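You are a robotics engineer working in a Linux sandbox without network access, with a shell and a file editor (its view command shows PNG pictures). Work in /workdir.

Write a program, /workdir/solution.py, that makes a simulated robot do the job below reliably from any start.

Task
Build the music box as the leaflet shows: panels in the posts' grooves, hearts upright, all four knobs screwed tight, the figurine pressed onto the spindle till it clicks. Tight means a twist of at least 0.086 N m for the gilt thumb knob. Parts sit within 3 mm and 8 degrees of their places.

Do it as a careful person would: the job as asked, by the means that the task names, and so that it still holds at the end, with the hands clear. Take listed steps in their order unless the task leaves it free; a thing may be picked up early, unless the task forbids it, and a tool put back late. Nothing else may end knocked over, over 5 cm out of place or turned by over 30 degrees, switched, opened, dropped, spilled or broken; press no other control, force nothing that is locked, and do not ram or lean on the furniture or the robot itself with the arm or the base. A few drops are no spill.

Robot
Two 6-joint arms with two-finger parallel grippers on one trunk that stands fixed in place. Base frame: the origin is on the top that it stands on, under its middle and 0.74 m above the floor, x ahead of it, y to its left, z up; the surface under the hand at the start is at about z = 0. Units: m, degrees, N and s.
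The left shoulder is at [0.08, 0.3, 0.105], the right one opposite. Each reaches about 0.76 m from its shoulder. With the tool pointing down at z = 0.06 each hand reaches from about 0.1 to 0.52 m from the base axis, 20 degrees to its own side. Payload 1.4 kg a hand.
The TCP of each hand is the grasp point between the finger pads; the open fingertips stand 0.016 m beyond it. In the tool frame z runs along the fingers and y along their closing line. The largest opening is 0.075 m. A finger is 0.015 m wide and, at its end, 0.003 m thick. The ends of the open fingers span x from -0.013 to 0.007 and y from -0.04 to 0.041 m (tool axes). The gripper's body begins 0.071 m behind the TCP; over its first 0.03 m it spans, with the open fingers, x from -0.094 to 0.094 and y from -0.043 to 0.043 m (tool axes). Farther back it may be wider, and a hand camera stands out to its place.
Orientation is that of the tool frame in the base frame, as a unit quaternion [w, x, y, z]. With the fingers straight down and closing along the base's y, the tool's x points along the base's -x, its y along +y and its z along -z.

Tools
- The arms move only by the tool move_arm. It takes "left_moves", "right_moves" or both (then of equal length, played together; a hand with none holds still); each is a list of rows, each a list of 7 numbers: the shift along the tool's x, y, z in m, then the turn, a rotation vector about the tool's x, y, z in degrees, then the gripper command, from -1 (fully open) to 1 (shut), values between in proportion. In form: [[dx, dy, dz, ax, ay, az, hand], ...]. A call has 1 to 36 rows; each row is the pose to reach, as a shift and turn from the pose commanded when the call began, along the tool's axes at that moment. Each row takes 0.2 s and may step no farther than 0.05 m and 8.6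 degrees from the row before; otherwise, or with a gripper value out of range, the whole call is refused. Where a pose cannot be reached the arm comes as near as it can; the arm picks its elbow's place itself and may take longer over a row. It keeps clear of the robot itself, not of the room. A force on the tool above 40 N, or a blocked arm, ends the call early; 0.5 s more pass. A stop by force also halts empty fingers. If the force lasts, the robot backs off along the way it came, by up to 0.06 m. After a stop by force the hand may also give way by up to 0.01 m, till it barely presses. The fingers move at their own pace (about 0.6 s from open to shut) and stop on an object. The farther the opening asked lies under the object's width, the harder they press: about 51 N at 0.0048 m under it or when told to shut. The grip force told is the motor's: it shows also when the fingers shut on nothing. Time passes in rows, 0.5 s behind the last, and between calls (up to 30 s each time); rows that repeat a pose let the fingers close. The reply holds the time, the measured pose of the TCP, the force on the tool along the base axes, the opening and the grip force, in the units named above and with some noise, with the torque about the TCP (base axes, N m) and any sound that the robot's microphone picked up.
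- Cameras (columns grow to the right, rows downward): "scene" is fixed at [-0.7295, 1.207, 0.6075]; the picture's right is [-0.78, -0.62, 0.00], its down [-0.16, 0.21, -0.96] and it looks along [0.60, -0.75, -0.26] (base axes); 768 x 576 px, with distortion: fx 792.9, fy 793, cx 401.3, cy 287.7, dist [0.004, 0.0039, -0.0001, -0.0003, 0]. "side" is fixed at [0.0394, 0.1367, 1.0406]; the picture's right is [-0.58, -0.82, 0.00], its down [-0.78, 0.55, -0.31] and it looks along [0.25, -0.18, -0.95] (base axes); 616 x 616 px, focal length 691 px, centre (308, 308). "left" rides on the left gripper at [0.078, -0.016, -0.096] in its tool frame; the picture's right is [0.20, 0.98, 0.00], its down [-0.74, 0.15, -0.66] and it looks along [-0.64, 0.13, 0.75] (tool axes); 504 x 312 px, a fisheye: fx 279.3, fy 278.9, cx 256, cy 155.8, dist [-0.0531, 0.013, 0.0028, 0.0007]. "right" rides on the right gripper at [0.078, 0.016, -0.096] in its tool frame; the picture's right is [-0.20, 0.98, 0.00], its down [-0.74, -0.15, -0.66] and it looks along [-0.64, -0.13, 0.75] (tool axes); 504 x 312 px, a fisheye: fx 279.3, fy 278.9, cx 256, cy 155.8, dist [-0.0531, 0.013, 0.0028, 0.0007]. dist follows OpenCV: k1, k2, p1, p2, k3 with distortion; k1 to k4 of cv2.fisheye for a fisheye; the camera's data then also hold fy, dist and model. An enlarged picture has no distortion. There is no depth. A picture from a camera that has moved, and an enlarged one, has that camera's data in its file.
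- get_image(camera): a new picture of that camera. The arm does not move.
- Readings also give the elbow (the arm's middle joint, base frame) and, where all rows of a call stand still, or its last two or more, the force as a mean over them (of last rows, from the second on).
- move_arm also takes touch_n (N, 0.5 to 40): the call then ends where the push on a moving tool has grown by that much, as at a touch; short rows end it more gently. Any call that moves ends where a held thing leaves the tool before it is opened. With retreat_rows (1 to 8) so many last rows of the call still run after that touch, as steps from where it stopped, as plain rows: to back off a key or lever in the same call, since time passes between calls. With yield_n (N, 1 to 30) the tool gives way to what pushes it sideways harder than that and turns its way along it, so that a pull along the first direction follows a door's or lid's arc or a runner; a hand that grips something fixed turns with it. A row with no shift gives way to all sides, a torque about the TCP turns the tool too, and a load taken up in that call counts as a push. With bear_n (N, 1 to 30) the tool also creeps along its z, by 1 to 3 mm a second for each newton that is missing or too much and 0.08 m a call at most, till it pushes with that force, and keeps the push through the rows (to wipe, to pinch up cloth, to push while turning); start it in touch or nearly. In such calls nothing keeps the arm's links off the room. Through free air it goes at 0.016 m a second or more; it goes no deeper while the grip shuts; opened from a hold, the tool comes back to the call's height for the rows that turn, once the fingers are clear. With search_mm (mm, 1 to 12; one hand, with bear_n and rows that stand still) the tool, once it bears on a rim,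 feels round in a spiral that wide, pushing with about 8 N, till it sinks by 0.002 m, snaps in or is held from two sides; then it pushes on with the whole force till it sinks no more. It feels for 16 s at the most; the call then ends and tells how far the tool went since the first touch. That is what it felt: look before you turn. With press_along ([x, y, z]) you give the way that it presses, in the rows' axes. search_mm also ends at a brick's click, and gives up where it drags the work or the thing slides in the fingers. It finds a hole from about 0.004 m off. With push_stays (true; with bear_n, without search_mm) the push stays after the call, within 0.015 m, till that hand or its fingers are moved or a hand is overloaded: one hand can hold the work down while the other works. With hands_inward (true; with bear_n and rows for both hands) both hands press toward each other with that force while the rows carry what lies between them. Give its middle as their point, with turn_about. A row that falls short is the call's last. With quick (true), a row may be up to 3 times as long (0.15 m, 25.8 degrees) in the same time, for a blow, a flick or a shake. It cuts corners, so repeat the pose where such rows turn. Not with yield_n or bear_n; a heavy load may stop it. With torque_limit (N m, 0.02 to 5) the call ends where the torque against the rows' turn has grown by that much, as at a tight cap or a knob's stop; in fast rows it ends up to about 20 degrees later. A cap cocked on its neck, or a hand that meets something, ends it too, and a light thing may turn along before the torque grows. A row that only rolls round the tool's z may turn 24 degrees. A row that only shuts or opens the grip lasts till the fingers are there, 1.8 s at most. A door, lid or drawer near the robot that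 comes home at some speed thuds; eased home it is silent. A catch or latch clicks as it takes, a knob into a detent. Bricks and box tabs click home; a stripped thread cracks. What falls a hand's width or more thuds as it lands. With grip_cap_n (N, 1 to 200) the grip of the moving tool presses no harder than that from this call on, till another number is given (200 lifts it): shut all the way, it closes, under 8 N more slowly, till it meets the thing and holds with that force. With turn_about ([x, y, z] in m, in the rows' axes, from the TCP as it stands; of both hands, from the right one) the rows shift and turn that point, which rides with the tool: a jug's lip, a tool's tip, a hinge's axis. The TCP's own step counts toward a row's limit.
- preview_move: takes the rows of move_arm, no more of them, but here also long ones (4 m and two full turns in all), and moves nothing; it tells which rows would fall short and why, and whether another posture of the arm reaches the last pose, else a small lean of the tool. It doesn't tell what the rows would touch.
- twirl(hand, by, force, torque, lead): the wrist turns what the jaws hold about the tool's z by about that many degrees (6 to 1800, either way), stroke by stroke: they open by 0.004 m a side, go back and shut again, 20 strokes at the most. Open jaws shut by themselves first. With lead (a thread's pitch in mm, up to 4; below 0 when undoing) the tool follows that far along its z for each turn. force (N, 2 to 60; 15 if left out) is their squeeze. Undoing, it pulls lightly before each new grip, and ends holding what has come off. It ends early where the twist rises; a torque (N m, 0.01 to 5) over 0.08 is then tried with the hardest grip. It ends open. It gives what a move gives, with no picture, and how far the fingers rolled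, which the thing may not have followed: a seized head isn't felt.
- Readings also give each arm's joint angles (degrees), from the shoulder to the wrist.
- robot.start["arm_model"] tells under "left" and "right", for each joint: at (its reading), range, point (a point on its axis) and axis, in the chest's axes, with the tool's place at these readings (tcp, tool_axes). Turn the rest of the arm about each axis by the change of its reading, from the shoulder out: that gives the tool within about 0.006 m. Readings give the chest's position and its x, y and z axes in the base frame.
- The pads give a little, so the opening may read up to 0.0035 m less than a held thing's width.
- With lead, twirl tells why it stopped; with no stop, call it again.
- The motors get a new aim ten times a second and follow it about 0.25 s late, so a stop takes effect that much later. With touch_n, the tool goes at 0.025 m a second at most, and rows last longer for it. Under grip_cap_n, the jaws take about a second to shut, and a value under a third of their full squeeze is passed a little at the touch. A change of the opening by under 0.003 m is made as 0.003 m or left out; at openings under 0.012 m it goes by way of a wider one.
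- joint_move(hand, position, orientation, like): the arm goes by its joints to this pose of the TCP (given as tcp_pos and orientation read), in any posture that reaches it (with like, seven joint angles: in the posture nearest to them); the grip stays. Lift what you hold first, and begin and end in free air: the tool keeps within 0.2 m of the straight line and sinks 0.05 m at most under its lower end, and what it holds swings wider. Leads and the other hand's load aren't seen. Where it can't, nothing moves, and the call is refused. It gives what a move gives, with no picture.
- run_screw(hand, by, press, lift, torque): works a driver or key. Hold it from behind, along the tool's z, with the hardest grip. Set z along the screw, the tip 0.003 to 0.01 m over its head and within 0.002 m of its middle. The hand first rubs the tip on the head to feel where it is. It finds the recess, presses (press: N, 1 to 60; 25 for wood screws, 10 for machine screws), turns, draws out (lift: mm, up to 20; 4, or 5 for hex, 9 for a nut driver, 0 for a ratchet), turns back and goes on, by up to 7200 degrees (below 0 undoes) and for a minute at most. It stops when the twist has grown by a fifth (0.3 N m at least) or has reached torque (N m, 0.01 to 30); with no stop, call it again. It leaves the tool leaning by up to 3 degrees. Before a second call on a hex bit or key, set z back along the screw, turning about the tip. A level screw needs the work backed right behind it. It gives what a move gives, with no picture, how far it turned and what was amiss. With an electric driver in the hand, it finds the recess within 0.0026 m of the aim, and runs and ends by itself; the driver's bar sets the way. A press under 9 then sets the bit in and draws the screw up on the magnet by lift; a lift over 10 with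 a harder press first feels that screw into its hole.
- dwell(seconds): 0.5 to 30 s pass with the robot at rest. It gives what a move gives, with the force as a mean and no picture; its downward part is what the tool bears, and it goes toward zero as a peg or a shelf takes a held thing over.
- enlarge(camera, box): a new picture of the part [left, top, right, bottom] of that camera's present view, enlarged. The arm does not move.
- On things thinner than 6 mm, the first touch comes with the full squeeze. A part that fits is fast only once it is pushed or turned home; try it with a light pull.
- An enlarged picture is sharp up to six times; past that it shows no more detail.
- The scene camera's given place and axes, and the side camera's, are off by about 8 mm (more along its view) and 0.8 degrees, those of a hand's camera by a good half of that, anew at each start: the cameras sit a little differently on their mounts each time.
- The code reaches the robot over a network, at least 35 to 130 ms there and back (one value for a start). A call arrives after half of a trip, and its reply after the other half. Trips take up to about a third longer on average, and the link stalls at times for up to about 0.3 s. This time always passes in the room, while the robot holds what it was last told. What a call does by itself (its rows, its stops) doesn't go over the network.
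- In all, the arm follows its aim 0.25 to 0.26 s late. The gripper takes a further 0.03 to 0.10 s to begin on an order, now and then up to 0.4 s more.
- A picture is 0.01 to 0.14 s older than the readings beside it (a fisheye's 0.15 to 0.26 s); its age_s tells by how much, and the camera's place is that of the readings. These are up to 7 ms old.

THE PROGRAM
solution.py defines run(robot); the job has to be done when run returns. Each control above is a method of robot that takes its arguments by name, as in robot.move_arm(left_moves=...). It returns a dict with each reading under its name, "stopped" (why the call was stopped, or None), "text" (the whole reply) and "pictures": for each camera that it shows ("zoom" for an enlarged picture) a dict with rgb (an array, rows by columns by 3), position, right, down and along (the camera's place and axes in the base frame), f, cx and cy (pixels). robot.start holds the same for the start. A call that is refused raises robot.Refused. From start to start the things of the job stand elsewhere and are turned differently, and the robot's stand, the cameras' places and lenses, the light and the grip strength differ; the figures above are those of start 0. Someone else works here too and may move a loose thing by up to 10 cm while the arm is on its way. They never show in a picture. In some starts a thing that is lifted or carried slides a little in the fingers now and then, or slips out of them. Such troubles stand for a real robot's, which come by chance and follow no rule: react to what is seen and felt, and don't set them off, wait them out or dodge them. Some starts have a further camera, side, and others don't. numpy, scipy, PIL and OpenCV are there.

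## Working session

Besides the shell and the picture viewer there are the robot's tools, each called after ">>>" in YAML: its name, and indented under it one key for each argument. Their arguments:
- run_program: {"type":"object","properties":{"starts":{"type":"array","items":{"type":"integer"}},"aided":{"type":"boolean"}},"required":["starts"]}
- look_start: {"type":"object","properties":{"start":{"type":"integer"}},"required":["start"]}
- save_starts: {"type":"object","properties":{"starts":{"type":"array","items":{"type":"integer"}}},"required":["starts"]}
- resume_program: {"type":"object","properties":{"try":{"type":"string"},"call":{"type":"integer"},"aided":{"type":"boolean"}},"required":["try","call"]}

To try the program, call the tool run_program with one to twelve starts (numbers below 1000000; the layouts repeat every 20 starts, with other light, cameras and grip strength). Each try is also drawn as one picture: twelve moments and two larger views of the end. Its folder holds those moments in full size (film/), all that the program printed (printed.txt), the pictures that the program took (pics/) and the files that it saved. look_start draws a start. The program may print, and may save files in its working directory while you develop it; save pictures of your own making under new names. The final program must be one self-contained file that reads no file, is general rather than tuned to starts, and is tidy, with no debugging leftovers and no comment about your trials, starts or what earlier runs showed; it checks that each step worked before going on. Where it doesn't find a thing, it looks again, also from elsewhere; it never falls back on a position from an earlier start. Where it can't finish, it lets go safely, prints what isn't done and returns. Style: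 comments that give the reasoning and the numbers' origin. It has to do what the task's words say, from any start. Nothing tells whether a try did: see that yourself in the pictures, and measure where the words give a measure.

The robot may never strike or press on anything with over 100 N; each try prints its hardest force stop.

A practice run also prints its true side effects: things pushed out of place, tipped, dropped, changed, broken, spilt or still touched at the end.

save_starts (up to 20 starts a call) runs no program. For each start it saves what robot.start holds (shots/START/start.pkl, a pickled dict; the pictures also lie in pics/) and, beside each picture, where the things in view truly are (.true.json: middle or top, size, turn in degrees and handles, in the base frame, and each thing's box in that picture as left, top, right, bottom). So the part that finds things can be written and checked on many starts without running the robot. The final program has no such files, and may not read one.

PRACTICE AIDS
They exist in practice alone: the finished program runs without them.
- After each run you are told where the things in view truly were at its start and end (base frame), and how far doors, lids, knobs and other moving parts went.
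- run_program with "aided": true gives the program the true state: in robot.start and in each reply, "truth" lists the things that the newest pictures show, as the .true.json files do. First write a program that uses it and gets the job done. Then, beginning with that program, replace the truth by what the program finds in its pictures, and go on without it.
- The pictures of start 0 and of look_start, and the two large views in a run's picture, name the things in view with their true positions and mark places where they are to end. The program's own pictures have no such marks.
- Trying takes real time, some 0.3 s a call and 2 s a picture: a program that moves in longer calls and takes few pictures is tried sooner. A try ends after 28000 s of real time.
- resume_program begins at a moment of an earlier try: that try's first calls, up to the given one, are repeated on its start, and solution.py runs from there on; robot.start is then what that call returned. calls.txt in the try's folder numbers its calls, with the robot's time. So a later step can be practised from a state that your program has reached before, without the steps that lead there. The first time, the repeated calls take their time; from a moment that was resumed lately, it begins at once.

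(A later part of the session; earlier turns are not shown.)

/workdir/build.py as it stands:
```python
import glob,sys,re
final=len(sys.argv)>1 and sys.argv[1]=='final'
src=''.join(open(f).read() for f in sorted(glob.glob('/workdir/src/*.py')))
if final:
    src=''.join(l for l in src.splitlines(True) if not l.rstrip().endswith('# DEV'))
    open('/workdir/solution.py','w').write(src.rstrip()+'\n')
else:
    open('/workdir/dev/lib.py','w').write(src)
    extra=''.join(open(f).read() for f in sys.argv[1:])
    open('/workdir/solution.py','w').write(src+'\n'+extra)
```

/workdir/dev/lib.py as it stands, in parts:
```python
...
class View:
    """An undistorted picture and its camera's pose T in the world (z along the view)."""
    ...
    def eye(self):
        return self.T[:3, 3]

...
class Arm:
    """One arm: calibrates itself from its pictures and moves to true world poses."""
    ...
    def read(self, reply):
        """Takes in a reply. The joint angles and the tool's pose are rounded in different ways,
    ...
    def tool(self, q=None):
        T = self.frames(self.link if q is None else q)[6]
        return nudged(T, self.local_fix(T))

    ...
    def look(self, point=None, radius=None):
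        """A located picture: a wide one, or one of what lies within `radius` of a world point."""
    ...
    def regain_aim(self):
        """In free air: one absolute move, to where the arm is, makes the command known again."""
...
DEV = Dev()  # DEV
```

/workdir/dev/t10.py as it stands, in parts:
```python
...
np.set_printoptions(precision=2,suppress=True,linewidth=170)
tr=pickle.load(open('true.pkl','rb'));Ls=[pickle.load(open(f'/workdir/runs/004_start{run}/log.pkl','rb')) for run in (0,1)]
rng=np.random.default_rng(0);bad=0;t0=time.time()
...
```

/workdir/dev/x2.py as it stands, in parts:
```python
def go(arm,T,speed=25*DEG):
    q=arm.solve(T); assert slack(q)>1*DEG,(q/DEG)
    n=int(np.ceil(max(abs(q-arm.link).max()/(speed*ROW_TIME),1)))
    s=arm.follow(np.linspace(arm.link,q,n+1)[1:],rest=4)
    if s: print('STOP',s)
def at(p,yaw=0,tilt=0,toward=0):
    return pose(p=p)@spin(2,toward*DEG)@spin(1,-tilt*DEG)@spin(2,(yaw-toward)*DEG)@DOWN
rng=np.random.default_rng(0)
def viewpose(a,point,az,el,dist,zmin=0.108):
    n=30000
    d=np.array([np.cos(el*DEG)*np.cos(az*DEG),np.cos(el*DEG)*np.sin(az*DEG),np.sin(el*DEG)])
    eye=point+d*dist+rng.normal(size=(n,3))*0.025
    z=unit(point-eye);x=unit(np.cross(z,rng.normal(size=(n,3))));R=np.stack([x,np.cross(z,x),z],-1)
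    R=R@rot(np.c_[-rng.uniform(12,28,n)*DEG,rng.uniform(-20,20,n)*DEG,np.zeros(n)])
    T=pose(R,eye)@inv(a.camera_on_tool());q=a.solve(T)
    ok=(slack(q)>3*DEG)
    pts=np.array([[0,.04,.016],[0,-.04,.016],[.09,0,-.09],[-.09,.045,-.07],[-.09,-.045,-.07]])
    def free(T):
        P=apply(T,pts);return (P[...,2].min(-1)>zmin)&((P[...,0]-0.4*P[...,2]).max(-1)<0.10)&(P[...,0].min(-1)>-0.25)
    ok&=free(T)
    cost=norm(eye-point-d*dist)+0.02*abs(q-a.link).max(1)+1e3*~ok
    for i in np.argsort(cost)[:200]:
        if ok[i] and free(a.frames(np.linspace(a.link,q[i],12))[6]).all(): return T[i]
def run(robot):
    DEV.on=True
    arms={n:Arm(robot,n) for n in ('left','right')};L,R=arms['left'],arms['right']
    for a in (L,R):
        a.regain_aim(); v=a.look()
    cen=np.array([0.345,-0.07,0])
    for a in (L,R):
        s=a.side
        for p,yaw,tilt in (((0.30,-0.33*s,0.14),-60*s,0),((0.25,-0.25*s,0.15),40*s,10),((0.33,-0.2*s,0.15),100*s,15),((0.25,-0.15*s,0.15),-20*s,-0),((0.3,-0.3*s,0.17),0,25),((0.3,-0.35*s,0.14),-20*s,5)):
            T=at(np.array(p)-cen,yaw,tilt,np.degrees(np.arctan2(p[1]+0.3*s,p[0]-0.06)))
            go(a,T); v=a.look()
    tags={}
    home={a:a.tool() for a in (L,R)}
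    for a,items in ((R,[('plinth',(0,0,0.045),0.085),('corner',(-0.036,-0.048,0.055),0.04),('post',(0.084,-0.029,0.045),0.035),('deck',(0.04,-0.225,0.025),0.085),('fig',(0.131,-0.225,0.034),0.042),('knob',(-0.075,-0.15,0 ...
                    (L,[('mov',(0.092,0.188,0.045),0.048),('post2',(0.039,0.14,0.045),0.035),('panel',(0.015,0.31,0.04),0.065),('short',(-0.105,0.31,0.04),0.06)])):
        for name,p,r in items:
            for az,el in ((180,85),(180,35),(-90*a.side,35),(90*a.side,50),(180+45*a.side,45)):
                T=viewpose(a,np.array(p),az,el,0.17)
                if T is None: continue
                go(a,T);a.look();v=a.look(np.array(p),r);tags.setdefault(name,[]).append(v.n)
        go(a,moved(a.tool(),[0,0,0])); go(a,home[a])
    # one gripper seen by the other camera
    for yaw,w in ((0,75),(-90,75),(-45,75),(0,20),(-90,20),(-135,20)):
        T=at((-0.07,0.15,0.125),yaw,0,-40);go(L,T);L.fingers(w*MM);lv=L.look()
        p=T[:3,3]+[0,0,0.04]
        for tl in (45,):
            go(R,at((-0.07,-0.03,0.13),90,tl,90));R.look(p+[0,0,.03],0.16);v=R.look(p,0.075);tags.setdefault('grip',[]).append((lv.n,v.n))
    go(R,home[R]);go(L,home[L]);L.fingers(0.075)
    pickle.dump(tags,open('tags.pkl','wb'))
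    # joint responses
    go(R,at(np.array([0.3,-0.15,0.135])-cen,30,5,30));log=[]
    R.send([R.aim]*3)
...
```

View /workdir/v/a.png

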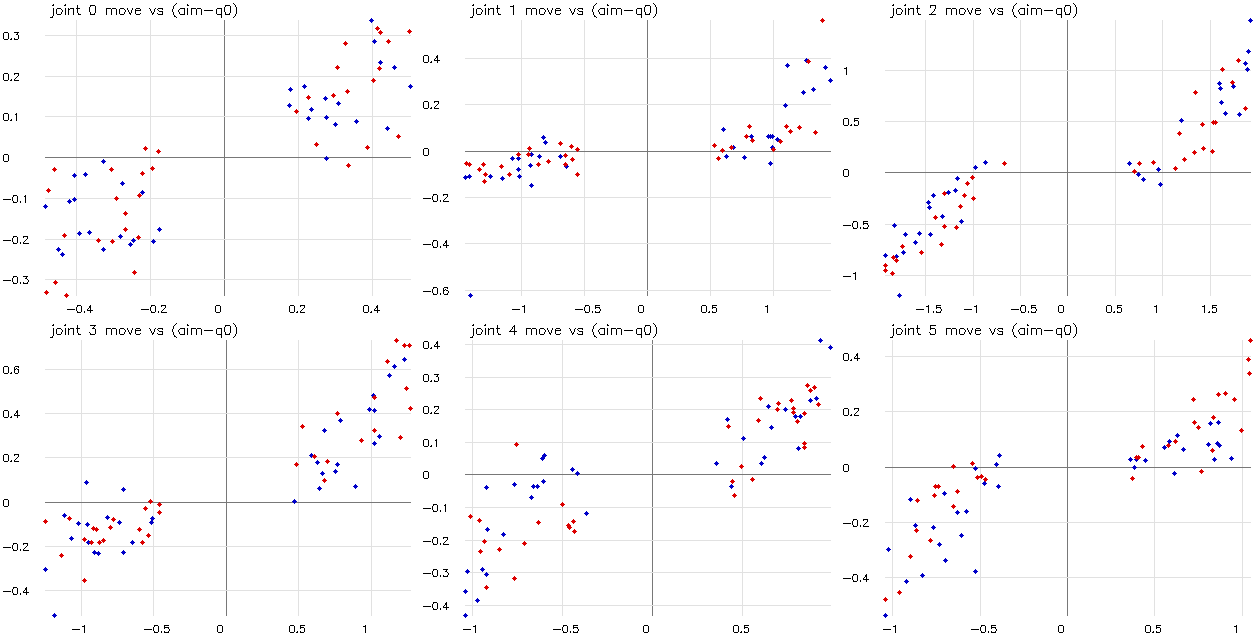

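```bash
cd /workdir
cat > dev/vs.py <<'E'
import pickle,glob,sys,numpy as np,cv2
sys.path.insert(0,'/workdir');sys.path.insert(0,'/workdir/dev')
from lib import *
def load(run):
    d='/workdir/runs/'+run if not run.startswith('/') else run
    vs=pickle.load(open(d+'/views.pkl','rb'));fs=sorted(glob.glob(d+'/pics/*_zoom.png'))
    class L:
        meta=vs;files=fs
        def __len__(s): return len(vs)
        def __getitem__(s,k):
            m=vs[k];v=View(dict(rgb=cv2.imread(fs[k])[...,::-1],f=m['f'],cx=m['cx'],cy=m['cy']),m['T']);v.tool=m['tool'];v.width=m['width'];v.m=m;v.n=k;v.name=m['hand'];v.information=np.eye(6) if m['located'] else None;return v
    return L()
def sheet(ims,cols,out,labels=None):
    ims=[i.copy() for i in ims]
    for k,i in enumerate(ims):
        if labels is not None: cv2.putText(i,str(labels[k]),(4,16),0,0.55,(255,255,0),2)
    while len(ims)%cols: ims.append(np.zeros_like(ims[0]))
    cv2.imwrite('/workdir/v/'+out,np.vstack([np.hstack(ims[i:i+cols]) for i in range(0,len(ims),cols)])[...,::-1])
E
python3 build.py dev/x2.py; cd dev; python3 - <<'E'
from vs import *
V=load('006_start0');t=pickle.load(open('../runs/006_start0/tags.pkl','rb'));print(t)
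ks=t['plinth'][:3]+t['corner'][:3]
sheet([V[k].rgb for k in ks],3,'a.png',ks)
ks=t['post'][:3]+t['post2'][:3]
sheet([V[k].rgb for k in ks],3,'b.png',ks)
print([(k,m['located']) for k,m in enumerate(V.meta) if not m['located']])
E
```

```text
{'plinth': [15, 17, 19, 21, 23], 'corner': [25, 27, 29, 31], 'post': [33, 35], 'mov': [37, 39, 41, 43], 'post2': [45, 47], 'grip': [(48, 50), (51, 53), (54, 56), (57, 59), (60, 62), (63, 65)]}
[(49, False), (50, False), (52, False), (53, False), (55, False), (56, False), (58, False), (59, False), (61, False), (62, False), (64, False), (65, False)]
```

View /workdir/v/a.png

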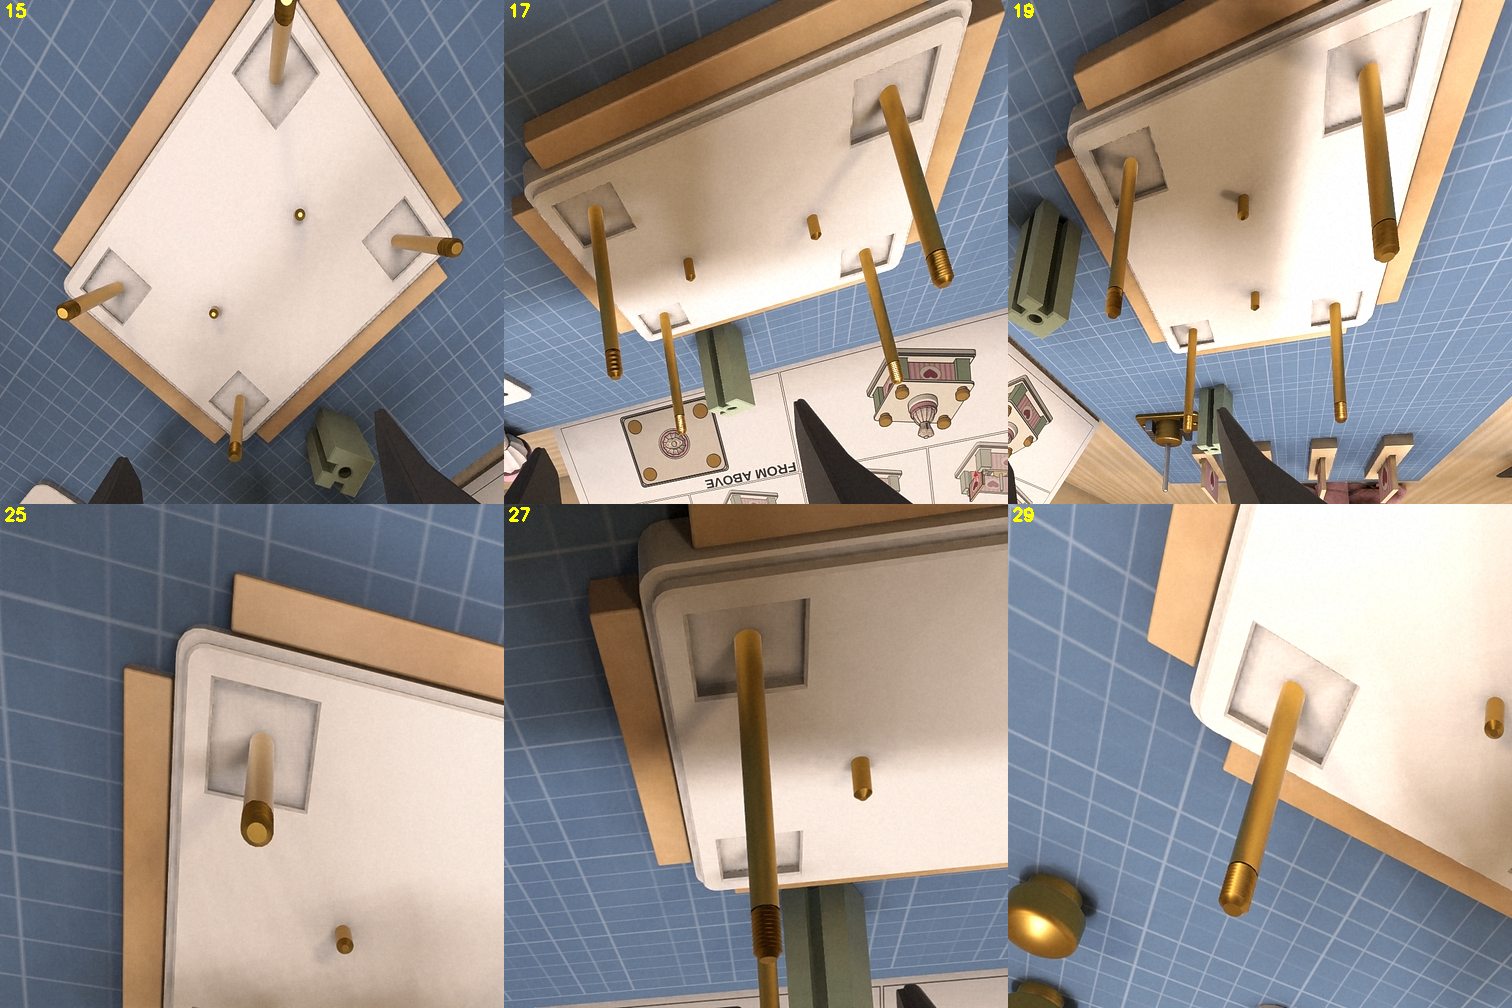

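View /workdir/v/b.png

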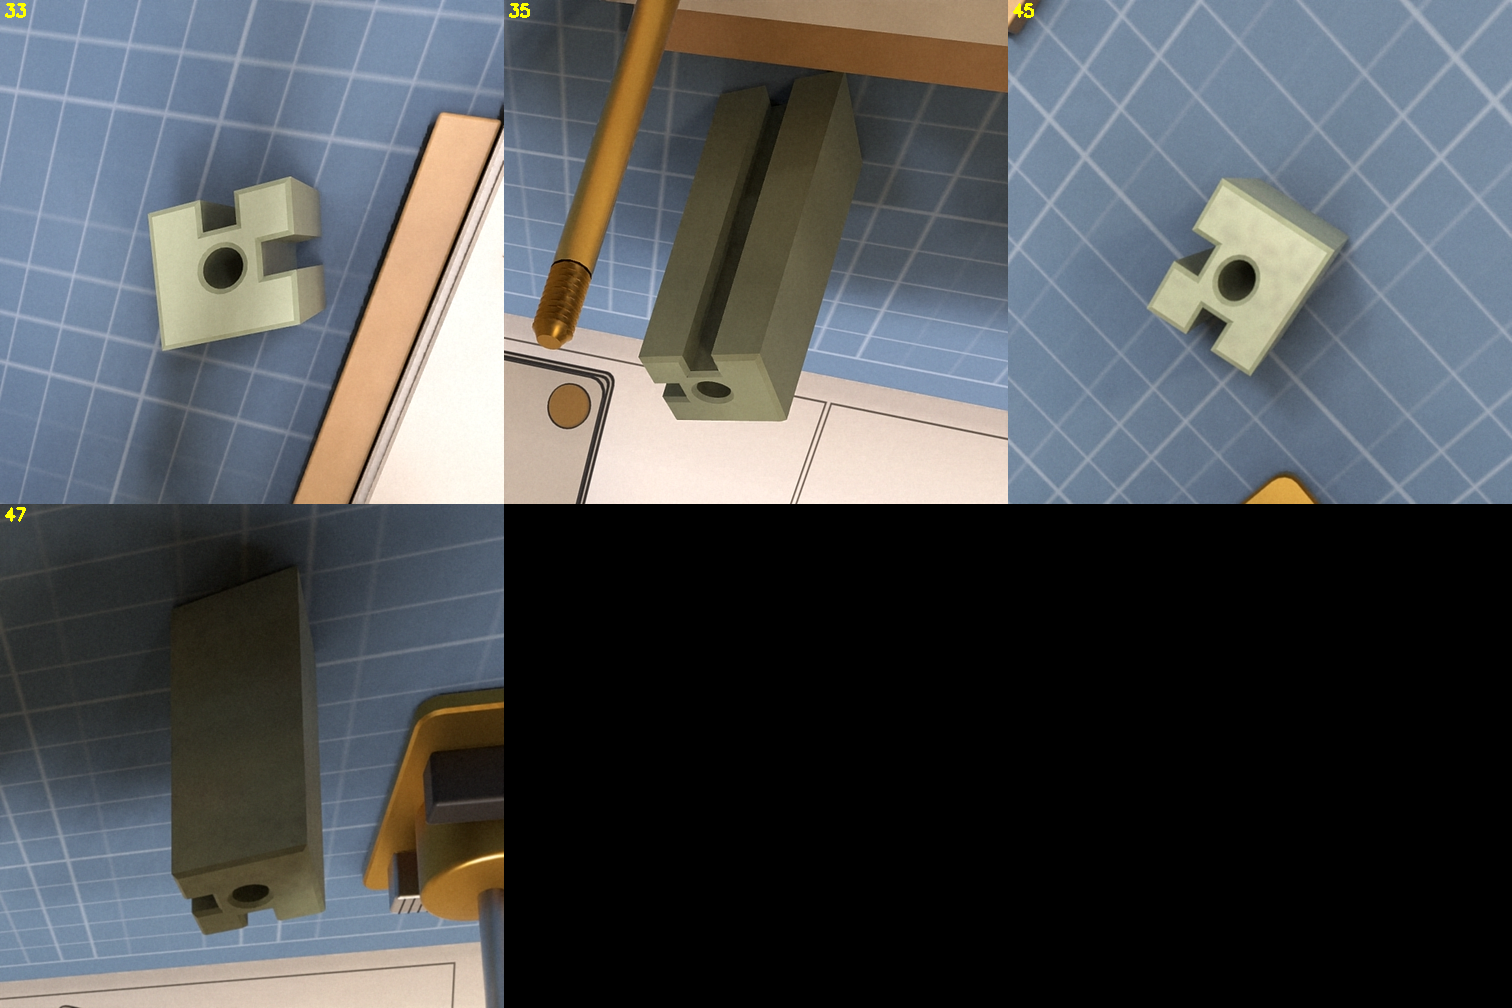

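```bash
cd /workdir/dev; python3 - <<'E'
from vs import *
V=load('006_start0');t=pickle.load(open('../runs/006_start0/tags.pkl','rb'))
ks=t['mov']
sheet([V[k].rgb for k in ks],4,'a.png',ks)
ks=[b for a,b in t['grip']]
sheet([V[k].rgb for k in ks],3,'b.png',ks)
E
```

```text
(no output)
```

View /workdir/v/a.png

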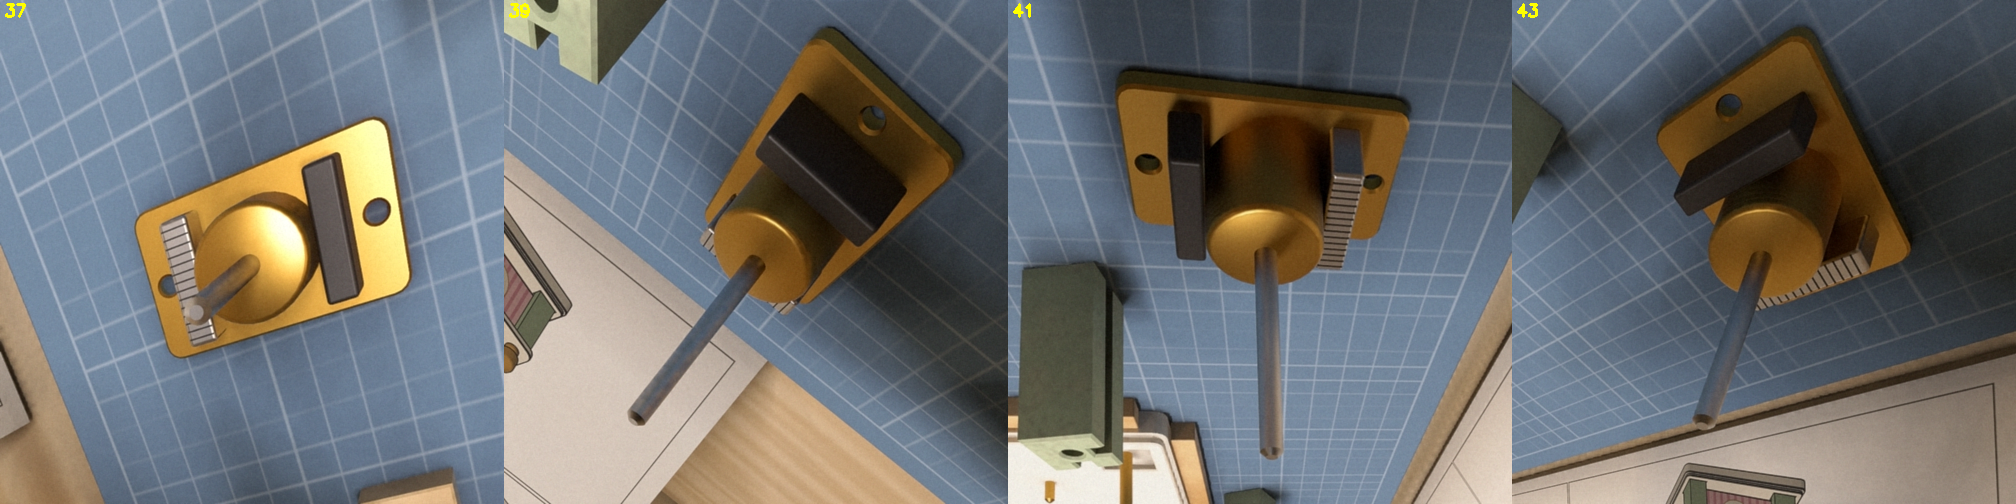

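View /workdir/v/b.png

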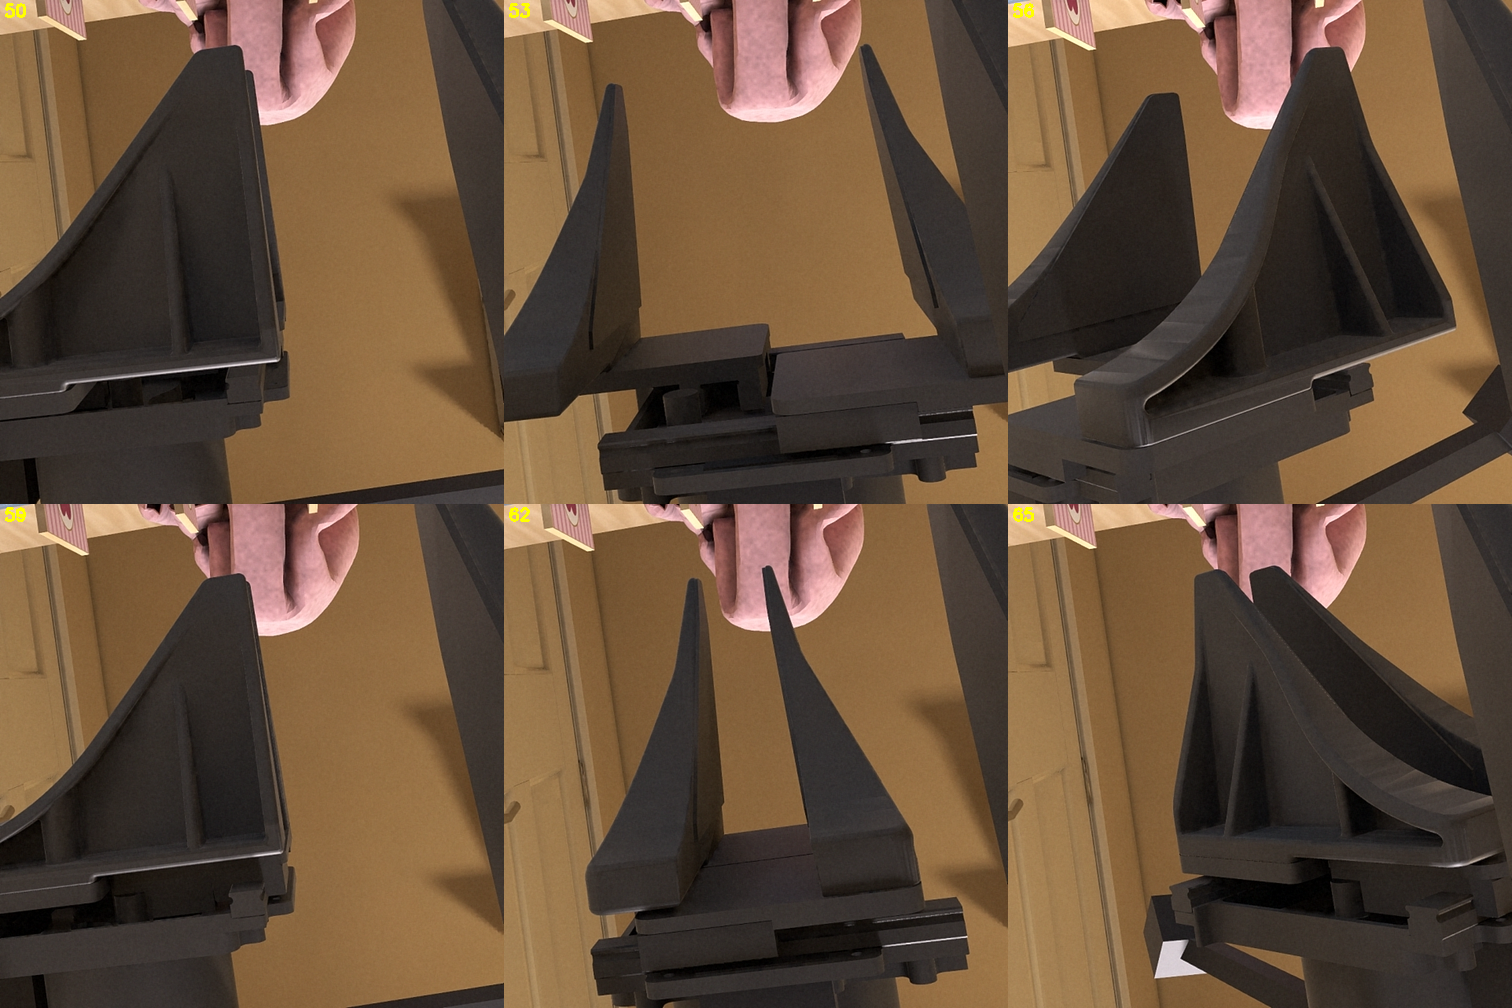

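```bash
cd /workdir && python3 - <<'E'
s=open('dev/x2.py').read()
head=s[:s.index('def run(robot)')].replace("np.linspace(a.link,q[i],12))[6]).all()","np.linspace(a.link,q[i],12)[3:])[6]).all()").replace('zmin=0.108','zmin=0.095').replace("<0.10)&","<0.125)&")
open('dev/xh.py','w').write(head)
open('dev/x3.py','w').write('''
def run(robot):
    DEV.on=True
    arms={n:Arm(robot,n) for n in ('left','right')};L,R=arms['left'],arms['right']
    for a in (L,R):
        a.regain_aim(); v=a.look()
    cen=np.array([0.345,-0.07,0])
    for a in (L,R):
        s=a.side
        for p,yaw,tilt in (((0.30,-0.33*s,0.14),-60*s,0),((0.25,-0.25*s,0.15),40*s,10),((0.33,-0.2*s,0.15),100*s,15),((0.25,-0.15*s,0.15),-20*s,-0),((0.3,-0.3*s,0.17),0,25),((0.3,-0.35*s,0.14),-20*s,5)):
            T=at(np.array(p)-cen,yaw,tilt,np.degrees(np.arctan2(p[1]+0.3*s,p[0]-0.06)))
            go(a,T); v=a.look()
    tags={}
    home={a:a.tool() for a in (L,R)}
    for a,items in ((R,[('deck',(0.04,-0.225,0.025),0.08),('fig',(0.131,-0.225,0.034),0.04),('knob',(-0.075,-0.15,0.028),0.02)]),
                    (L,[('panel',(0.015,0.31,0.04),0.06),('short',(-0.105,0.31,0.04),0.055)])):
        for name,p,r in items:
            for az,el in ((180,85),(180,55),(180,25),(-90*a.side,28),(-90*a.side,55),(90*a.side,30),(90*a.side,55),(180+45*a.side,35),(180-45*a.side,35),(0,60)):
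                T=viewpose(a,np.array(p),az,el,0.19)
                if T is None: continue
                go(a,T);a.look();v=a.look(np.array(p),r);tags.setdefault(name,[]).append(v.n)
            go(a,home[a])
    pickle.dump(tags,open('tags.pkl','wb'));print(tags)
''')
E
python3 build.py dev/xh.py dev/x3.py; cat shots/0/pics/*side*.true.json | python3 -c "
import json,sys
d=json.load(sys.stdin);print(json.dumps(d)[:3000])"
```

```text
{"time_s": 0.0, "things": [{"name": "musical movement", "centre": [0.437, 0.118, 0.054], "size": [0.06, 0.038, 0.071], "yaw": 177.0, "tilt": 0, "foot_top_z": [0.018, 0.089], "box": [161, 287, 199, 329]}, {"name": "grooved corner post", "centre": [0.384, 0.07, 0.043], "size": [0.02, 0.02, 0.05], "yaw": -78.0, "tilt": 0, "foot_top_z": [0.018, 0.068], "box": [211, 299, 233, 326]}, {"name": "grooved corner post", "centre": [0.429, -0.099, 0.043], "size": [0.02, 0.02, 0.05], "yaw": -157.0, "tilt": 0, "foot_top_z": [0.018, 0.068], "box": [287, 217, 306, 246]}, {"name": "grooved corner post", "centre": [0.158, -0.073, 0.025], "size": [0.02, 0.02, 0.05], "yaw": -150.0, "tilt": 0, "foot_top_z": [0.0, 0.05], "box": [376, 369, 396, 393]}, {"name": "grooved corner post", "centre": [0.152, -0.03, 0.025], "size": [0.02, 0.02, 0.05], "yaw": -102.0, "tilt": 0, "foot_top_z": [0.0, 0.05], "box": [356, 389, 375, 412]}, {"name": "long striped panel", "centre": [0.42, 0.24, 0.041], "size": [0.084, 0.004, 0.046], "yaw": -90.0, "tilt": 0, "foot_top_z": [0.018, 0.064], "box": [85, 336, 141, 375]}, {"name": "long striped panel", "centre": [0.36, 0.24, 0.041], "size": [0.084, 0.004, 0.046], "yaw": -90.0, "tilt": 0, "foot_top_z": [0.018, 0.064], "box": [105, 369, 162, 408]}, {"name": "short striped panel", "centre": [0.3, 0.24, 0.041], "size": [0.06, 0.004, 0.046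], "yaw": -90.0, "tilt": 0, "foot_top_z": [0.018, 0.064], "box": [134, 407, 176, 436]}, {"name": "short striped panel", "centre": [0.24, 0.24, 0.041], "size": [0.06, 0.004, 0.046], "yaw": -90.0, "tilt": 0, "foot_top_z": [0.018, 0.064], "box": [156, 441, 198, 471]}, {"name": "music box deck", "centre": [0.385, -0.295, 0.027], "size": [0.126, 0.102, 0.017], "yaw": -90.0, "tilt": 0, "foot_top_z": [0.018, 0.035], "box": [363, 154, 457, 236]}, {"name": "gilt thumb knob", "centre": [0.27, -0.22, 0.028], "size": [0.02, 0.02, 0.02], "yaw": -90.0, "tilt": 0, "foot_top_z": [0.018, 0.038], "box": [411, 263, 424, 277]}, {"name": "gilt thumb knob", "centre": [0.27, -0.275, 0.028], "size": [0.02, 0.02, 0.02], "yaw": -90.0, "tilt": 0, "foot_top_z": [0.018, 0.038], "box": [438, 244, 452, 258]}, {"name": "gilt thumb knob", "centre": [0.27, -0.33, 0.028], "size": [0.02, 0.02, 0.02], "yaw": -90.0, "tilt": 0, "foot_top_z": [0.018, 0.038], "box": [465, 226, 479, 240]}, {"name": "gilt thumb knob", "centre": [0.27, -0.385, 0.028], "size": [0.02, 0.02, 0.02], "yaw": -90.0, "tilt": 0, "foot_top_z": [0.018, 0.038], "box": [492, 208, 505, 222]}, {"name": "turntable figurine", "centre": [0.476, -0.295, 0.034], "size": [0.04, 0.04, 0.063], "yaw": 154.0, "tilt": 100, "foot_top_z": [0.009, 0.059], "box": [363, 128, 387, 169]}, {"name": "pink baby t-shirt", "centre": [0.268, 0.476, 0.034], "corners": [[0.185, 0.424, 0.011], [0.344, 0.419, 0.019], [0.348, 0.519, 0.008], [0.214, 0.572, 0.015]], "top_z": 0.113, "own_corners": [[0.22, 0.437, 0.002], [0.251, 0.454, 0.002], [0.348, 0.425, 0.006], [0.231, 0.566, 0.001]], "lies_open": 0.23, "neck": [0.34
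```

>>> run_program:
  starts: [0]

```text
start 0: the program crashed; ended at 173 s after 102 calls; force stops 0; side effects: none; picture: runs/007_start0/film.png
truly, at the start (base frame, m): musical movement middle [0.437, 0.118, 0.054], turned 177.0 degrees; grooved corner post middle [0.384, 0.07, 0.043], turned -78.0 degrees; grooved corner post middle [0.429, -0.099, 0.043], turned -157.0 degrees; grooved corner post middle [0.158, -0.073, 0.025], turned -150.0 degrees; grooved corner post middle [0.152, -0.03, 0.025], turned -102.0 degrees; long striped panel middle [0.42, 0.24, 0.041], turned -90.0 degrees; long striped panel middle [0.36, 0.24, 0.041], turned -90.0 degrees; short striped panel middle [0.3, 0.24, 0.041], turned -90.0 degrees; short striped panel middle [0.24, 0.24, 0.041], turned -90.0 degrees; music box deck middle [0.385, -0.295, 0.027], turned -90.0 degrees; gilt thumb knob middle [0.27, -0.22, 0.028], turned -90.0 degrees; gilt thumb knob middle [0.27, -0.275, 0.028], turned -90.0 degrees; gilt thumb knob middle [0.27, -0.33, 0.028], turned -90.0 degrees; gilt thumb knob middle [0.27, -0.385, 0.028], turned -90.0 degrees; turntable figurine middle [0.476, -0.295, 0.034], turned 154.0 degrees; pink baby t-shirt middle [0.268, 0.476, 0.034], its own corners (two of the hem, then the upper outer ends) [[0.22, 0.437, 0.002], [0.251, 0.454, 0.002], [0.348, 0.425, 0.006], [0.231, 0.566, 0.001]], the middle of its top edge [0.348, 0.519, 0.008], 23% lying open
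truly, at the end (base frame, m): musical movement middle [0.437, 0.118, 0.054], turned 177.0 degrees; grooved corner post middle [0.384, 0.07, 0.043], turned -78.0 degrees; grooved corner post middle [0.429, -0.099, 0.043], turned -157.0 degrees; grooved corner post middle [0.158, -0.073, 0.025], turned -150.0 degrees; grooved corner post middle [0.152, -0.03, 0.025], turned -102.0 degrees; long striped panel middle [0.42, 0.24, 0.041], turned -90.0 degrees; long striped panel middle [0.36, 0.24, 0.041], turned -90.0 degrees; short striped panel middle [0.3, 0.24, 0.041], turned -90.0 degrees; short striped panel middle [0.24, 0.24, 0.041], turned -90.0 degrees; music box deck middle [0.385, -0.295, 0.027], turned -90.0 degrees; gilt thumb knob middle [0.27, -0.22, 0.028], turned -90.0 degrees; gilt thumb knob middle [0.27, -0.275, 0.028], turned -90.0 degrees; gilt thumb knob middle [0.27, -0.33, 0.028], turned -90.0 degrees; gilt thumb knob middle [0.27, -0.385, 0.028], turned -90.0 degrees; turntable figurine middle [0.476, -0.295, 0.034], turned 154.0 degrees; pink baby t-shirt middle [0.268, 0.476, 0.034], its own corners (two of the hem, then the upper outer ends) [[0.22, 0.437, 0.002], [0.251, 0.454, 0.002], [0.348, 0.425, 0.006], [0.231, 0.566, 0.001]], the middle of its top edge [0.348, 0.519, 0.008], 23% lying open
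Traceback (most recent call last):
  File "solution.py", line 660, in run
    go(a,T);a.look();v=a.look(np.array(p),r);tags.setdefault(name,[]).append(v.n)
    ~~^^^^^
  File "solution.py", line 620, in go
    s=arm.follow(np.linspace(arm.link,q,n+1)[1:],rest=4)
  File "solution.py", line 558, in follow
    stopped = self.send(aims + [steady] * rest, **options)
  File "solution.py", line 520, in send
    reply = self.robot.move_arm(**{self.name + '_moves': rows.tolist()}, **options)
Refused: row 5 steps farther than a row can; nothing moved
```

```bash
cd /workdir/dev; python3 - <<'E'
from vs import *
V=load('007_start0');print(len(V),[(k,int(m['f']),m['located']) for k,m in enumerate(V.meta) if k>13 and k%2])
ks=list(range(15,len(V),2))
sheet([cv2.resize(V[k].rgb,(400,400),interpolation=cv2.INTER_AREA) for k in ks],5,'a.png',ks)
E
tail -5 ../runs/007_start0/calls.txt | cut -c1-900
```

```text
60 [(15, 445, True), (17, 432, True), (19, 411, True), (21, 464, True), (23, 416, True), (25, 438, True), (27, 502, True), (29, 494, True), (31, 413, True), (33, 398, True), (35, 934, True), (37, 894, True), (39, 912, True), (41, 973, True), (43, 976, True), (45, 1160, True), (47, 921, True), (49, 922, True), (51, 860, True), (53, 1234, True), (55, 1207, True), (57, 1236, True), (59, 1226, True)]
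97 170.4 s enlarge
98 170.6 s enlarge
99 172.0 s move_arm
100 172.1 s enlarge
101 172.2 s enlarge
```

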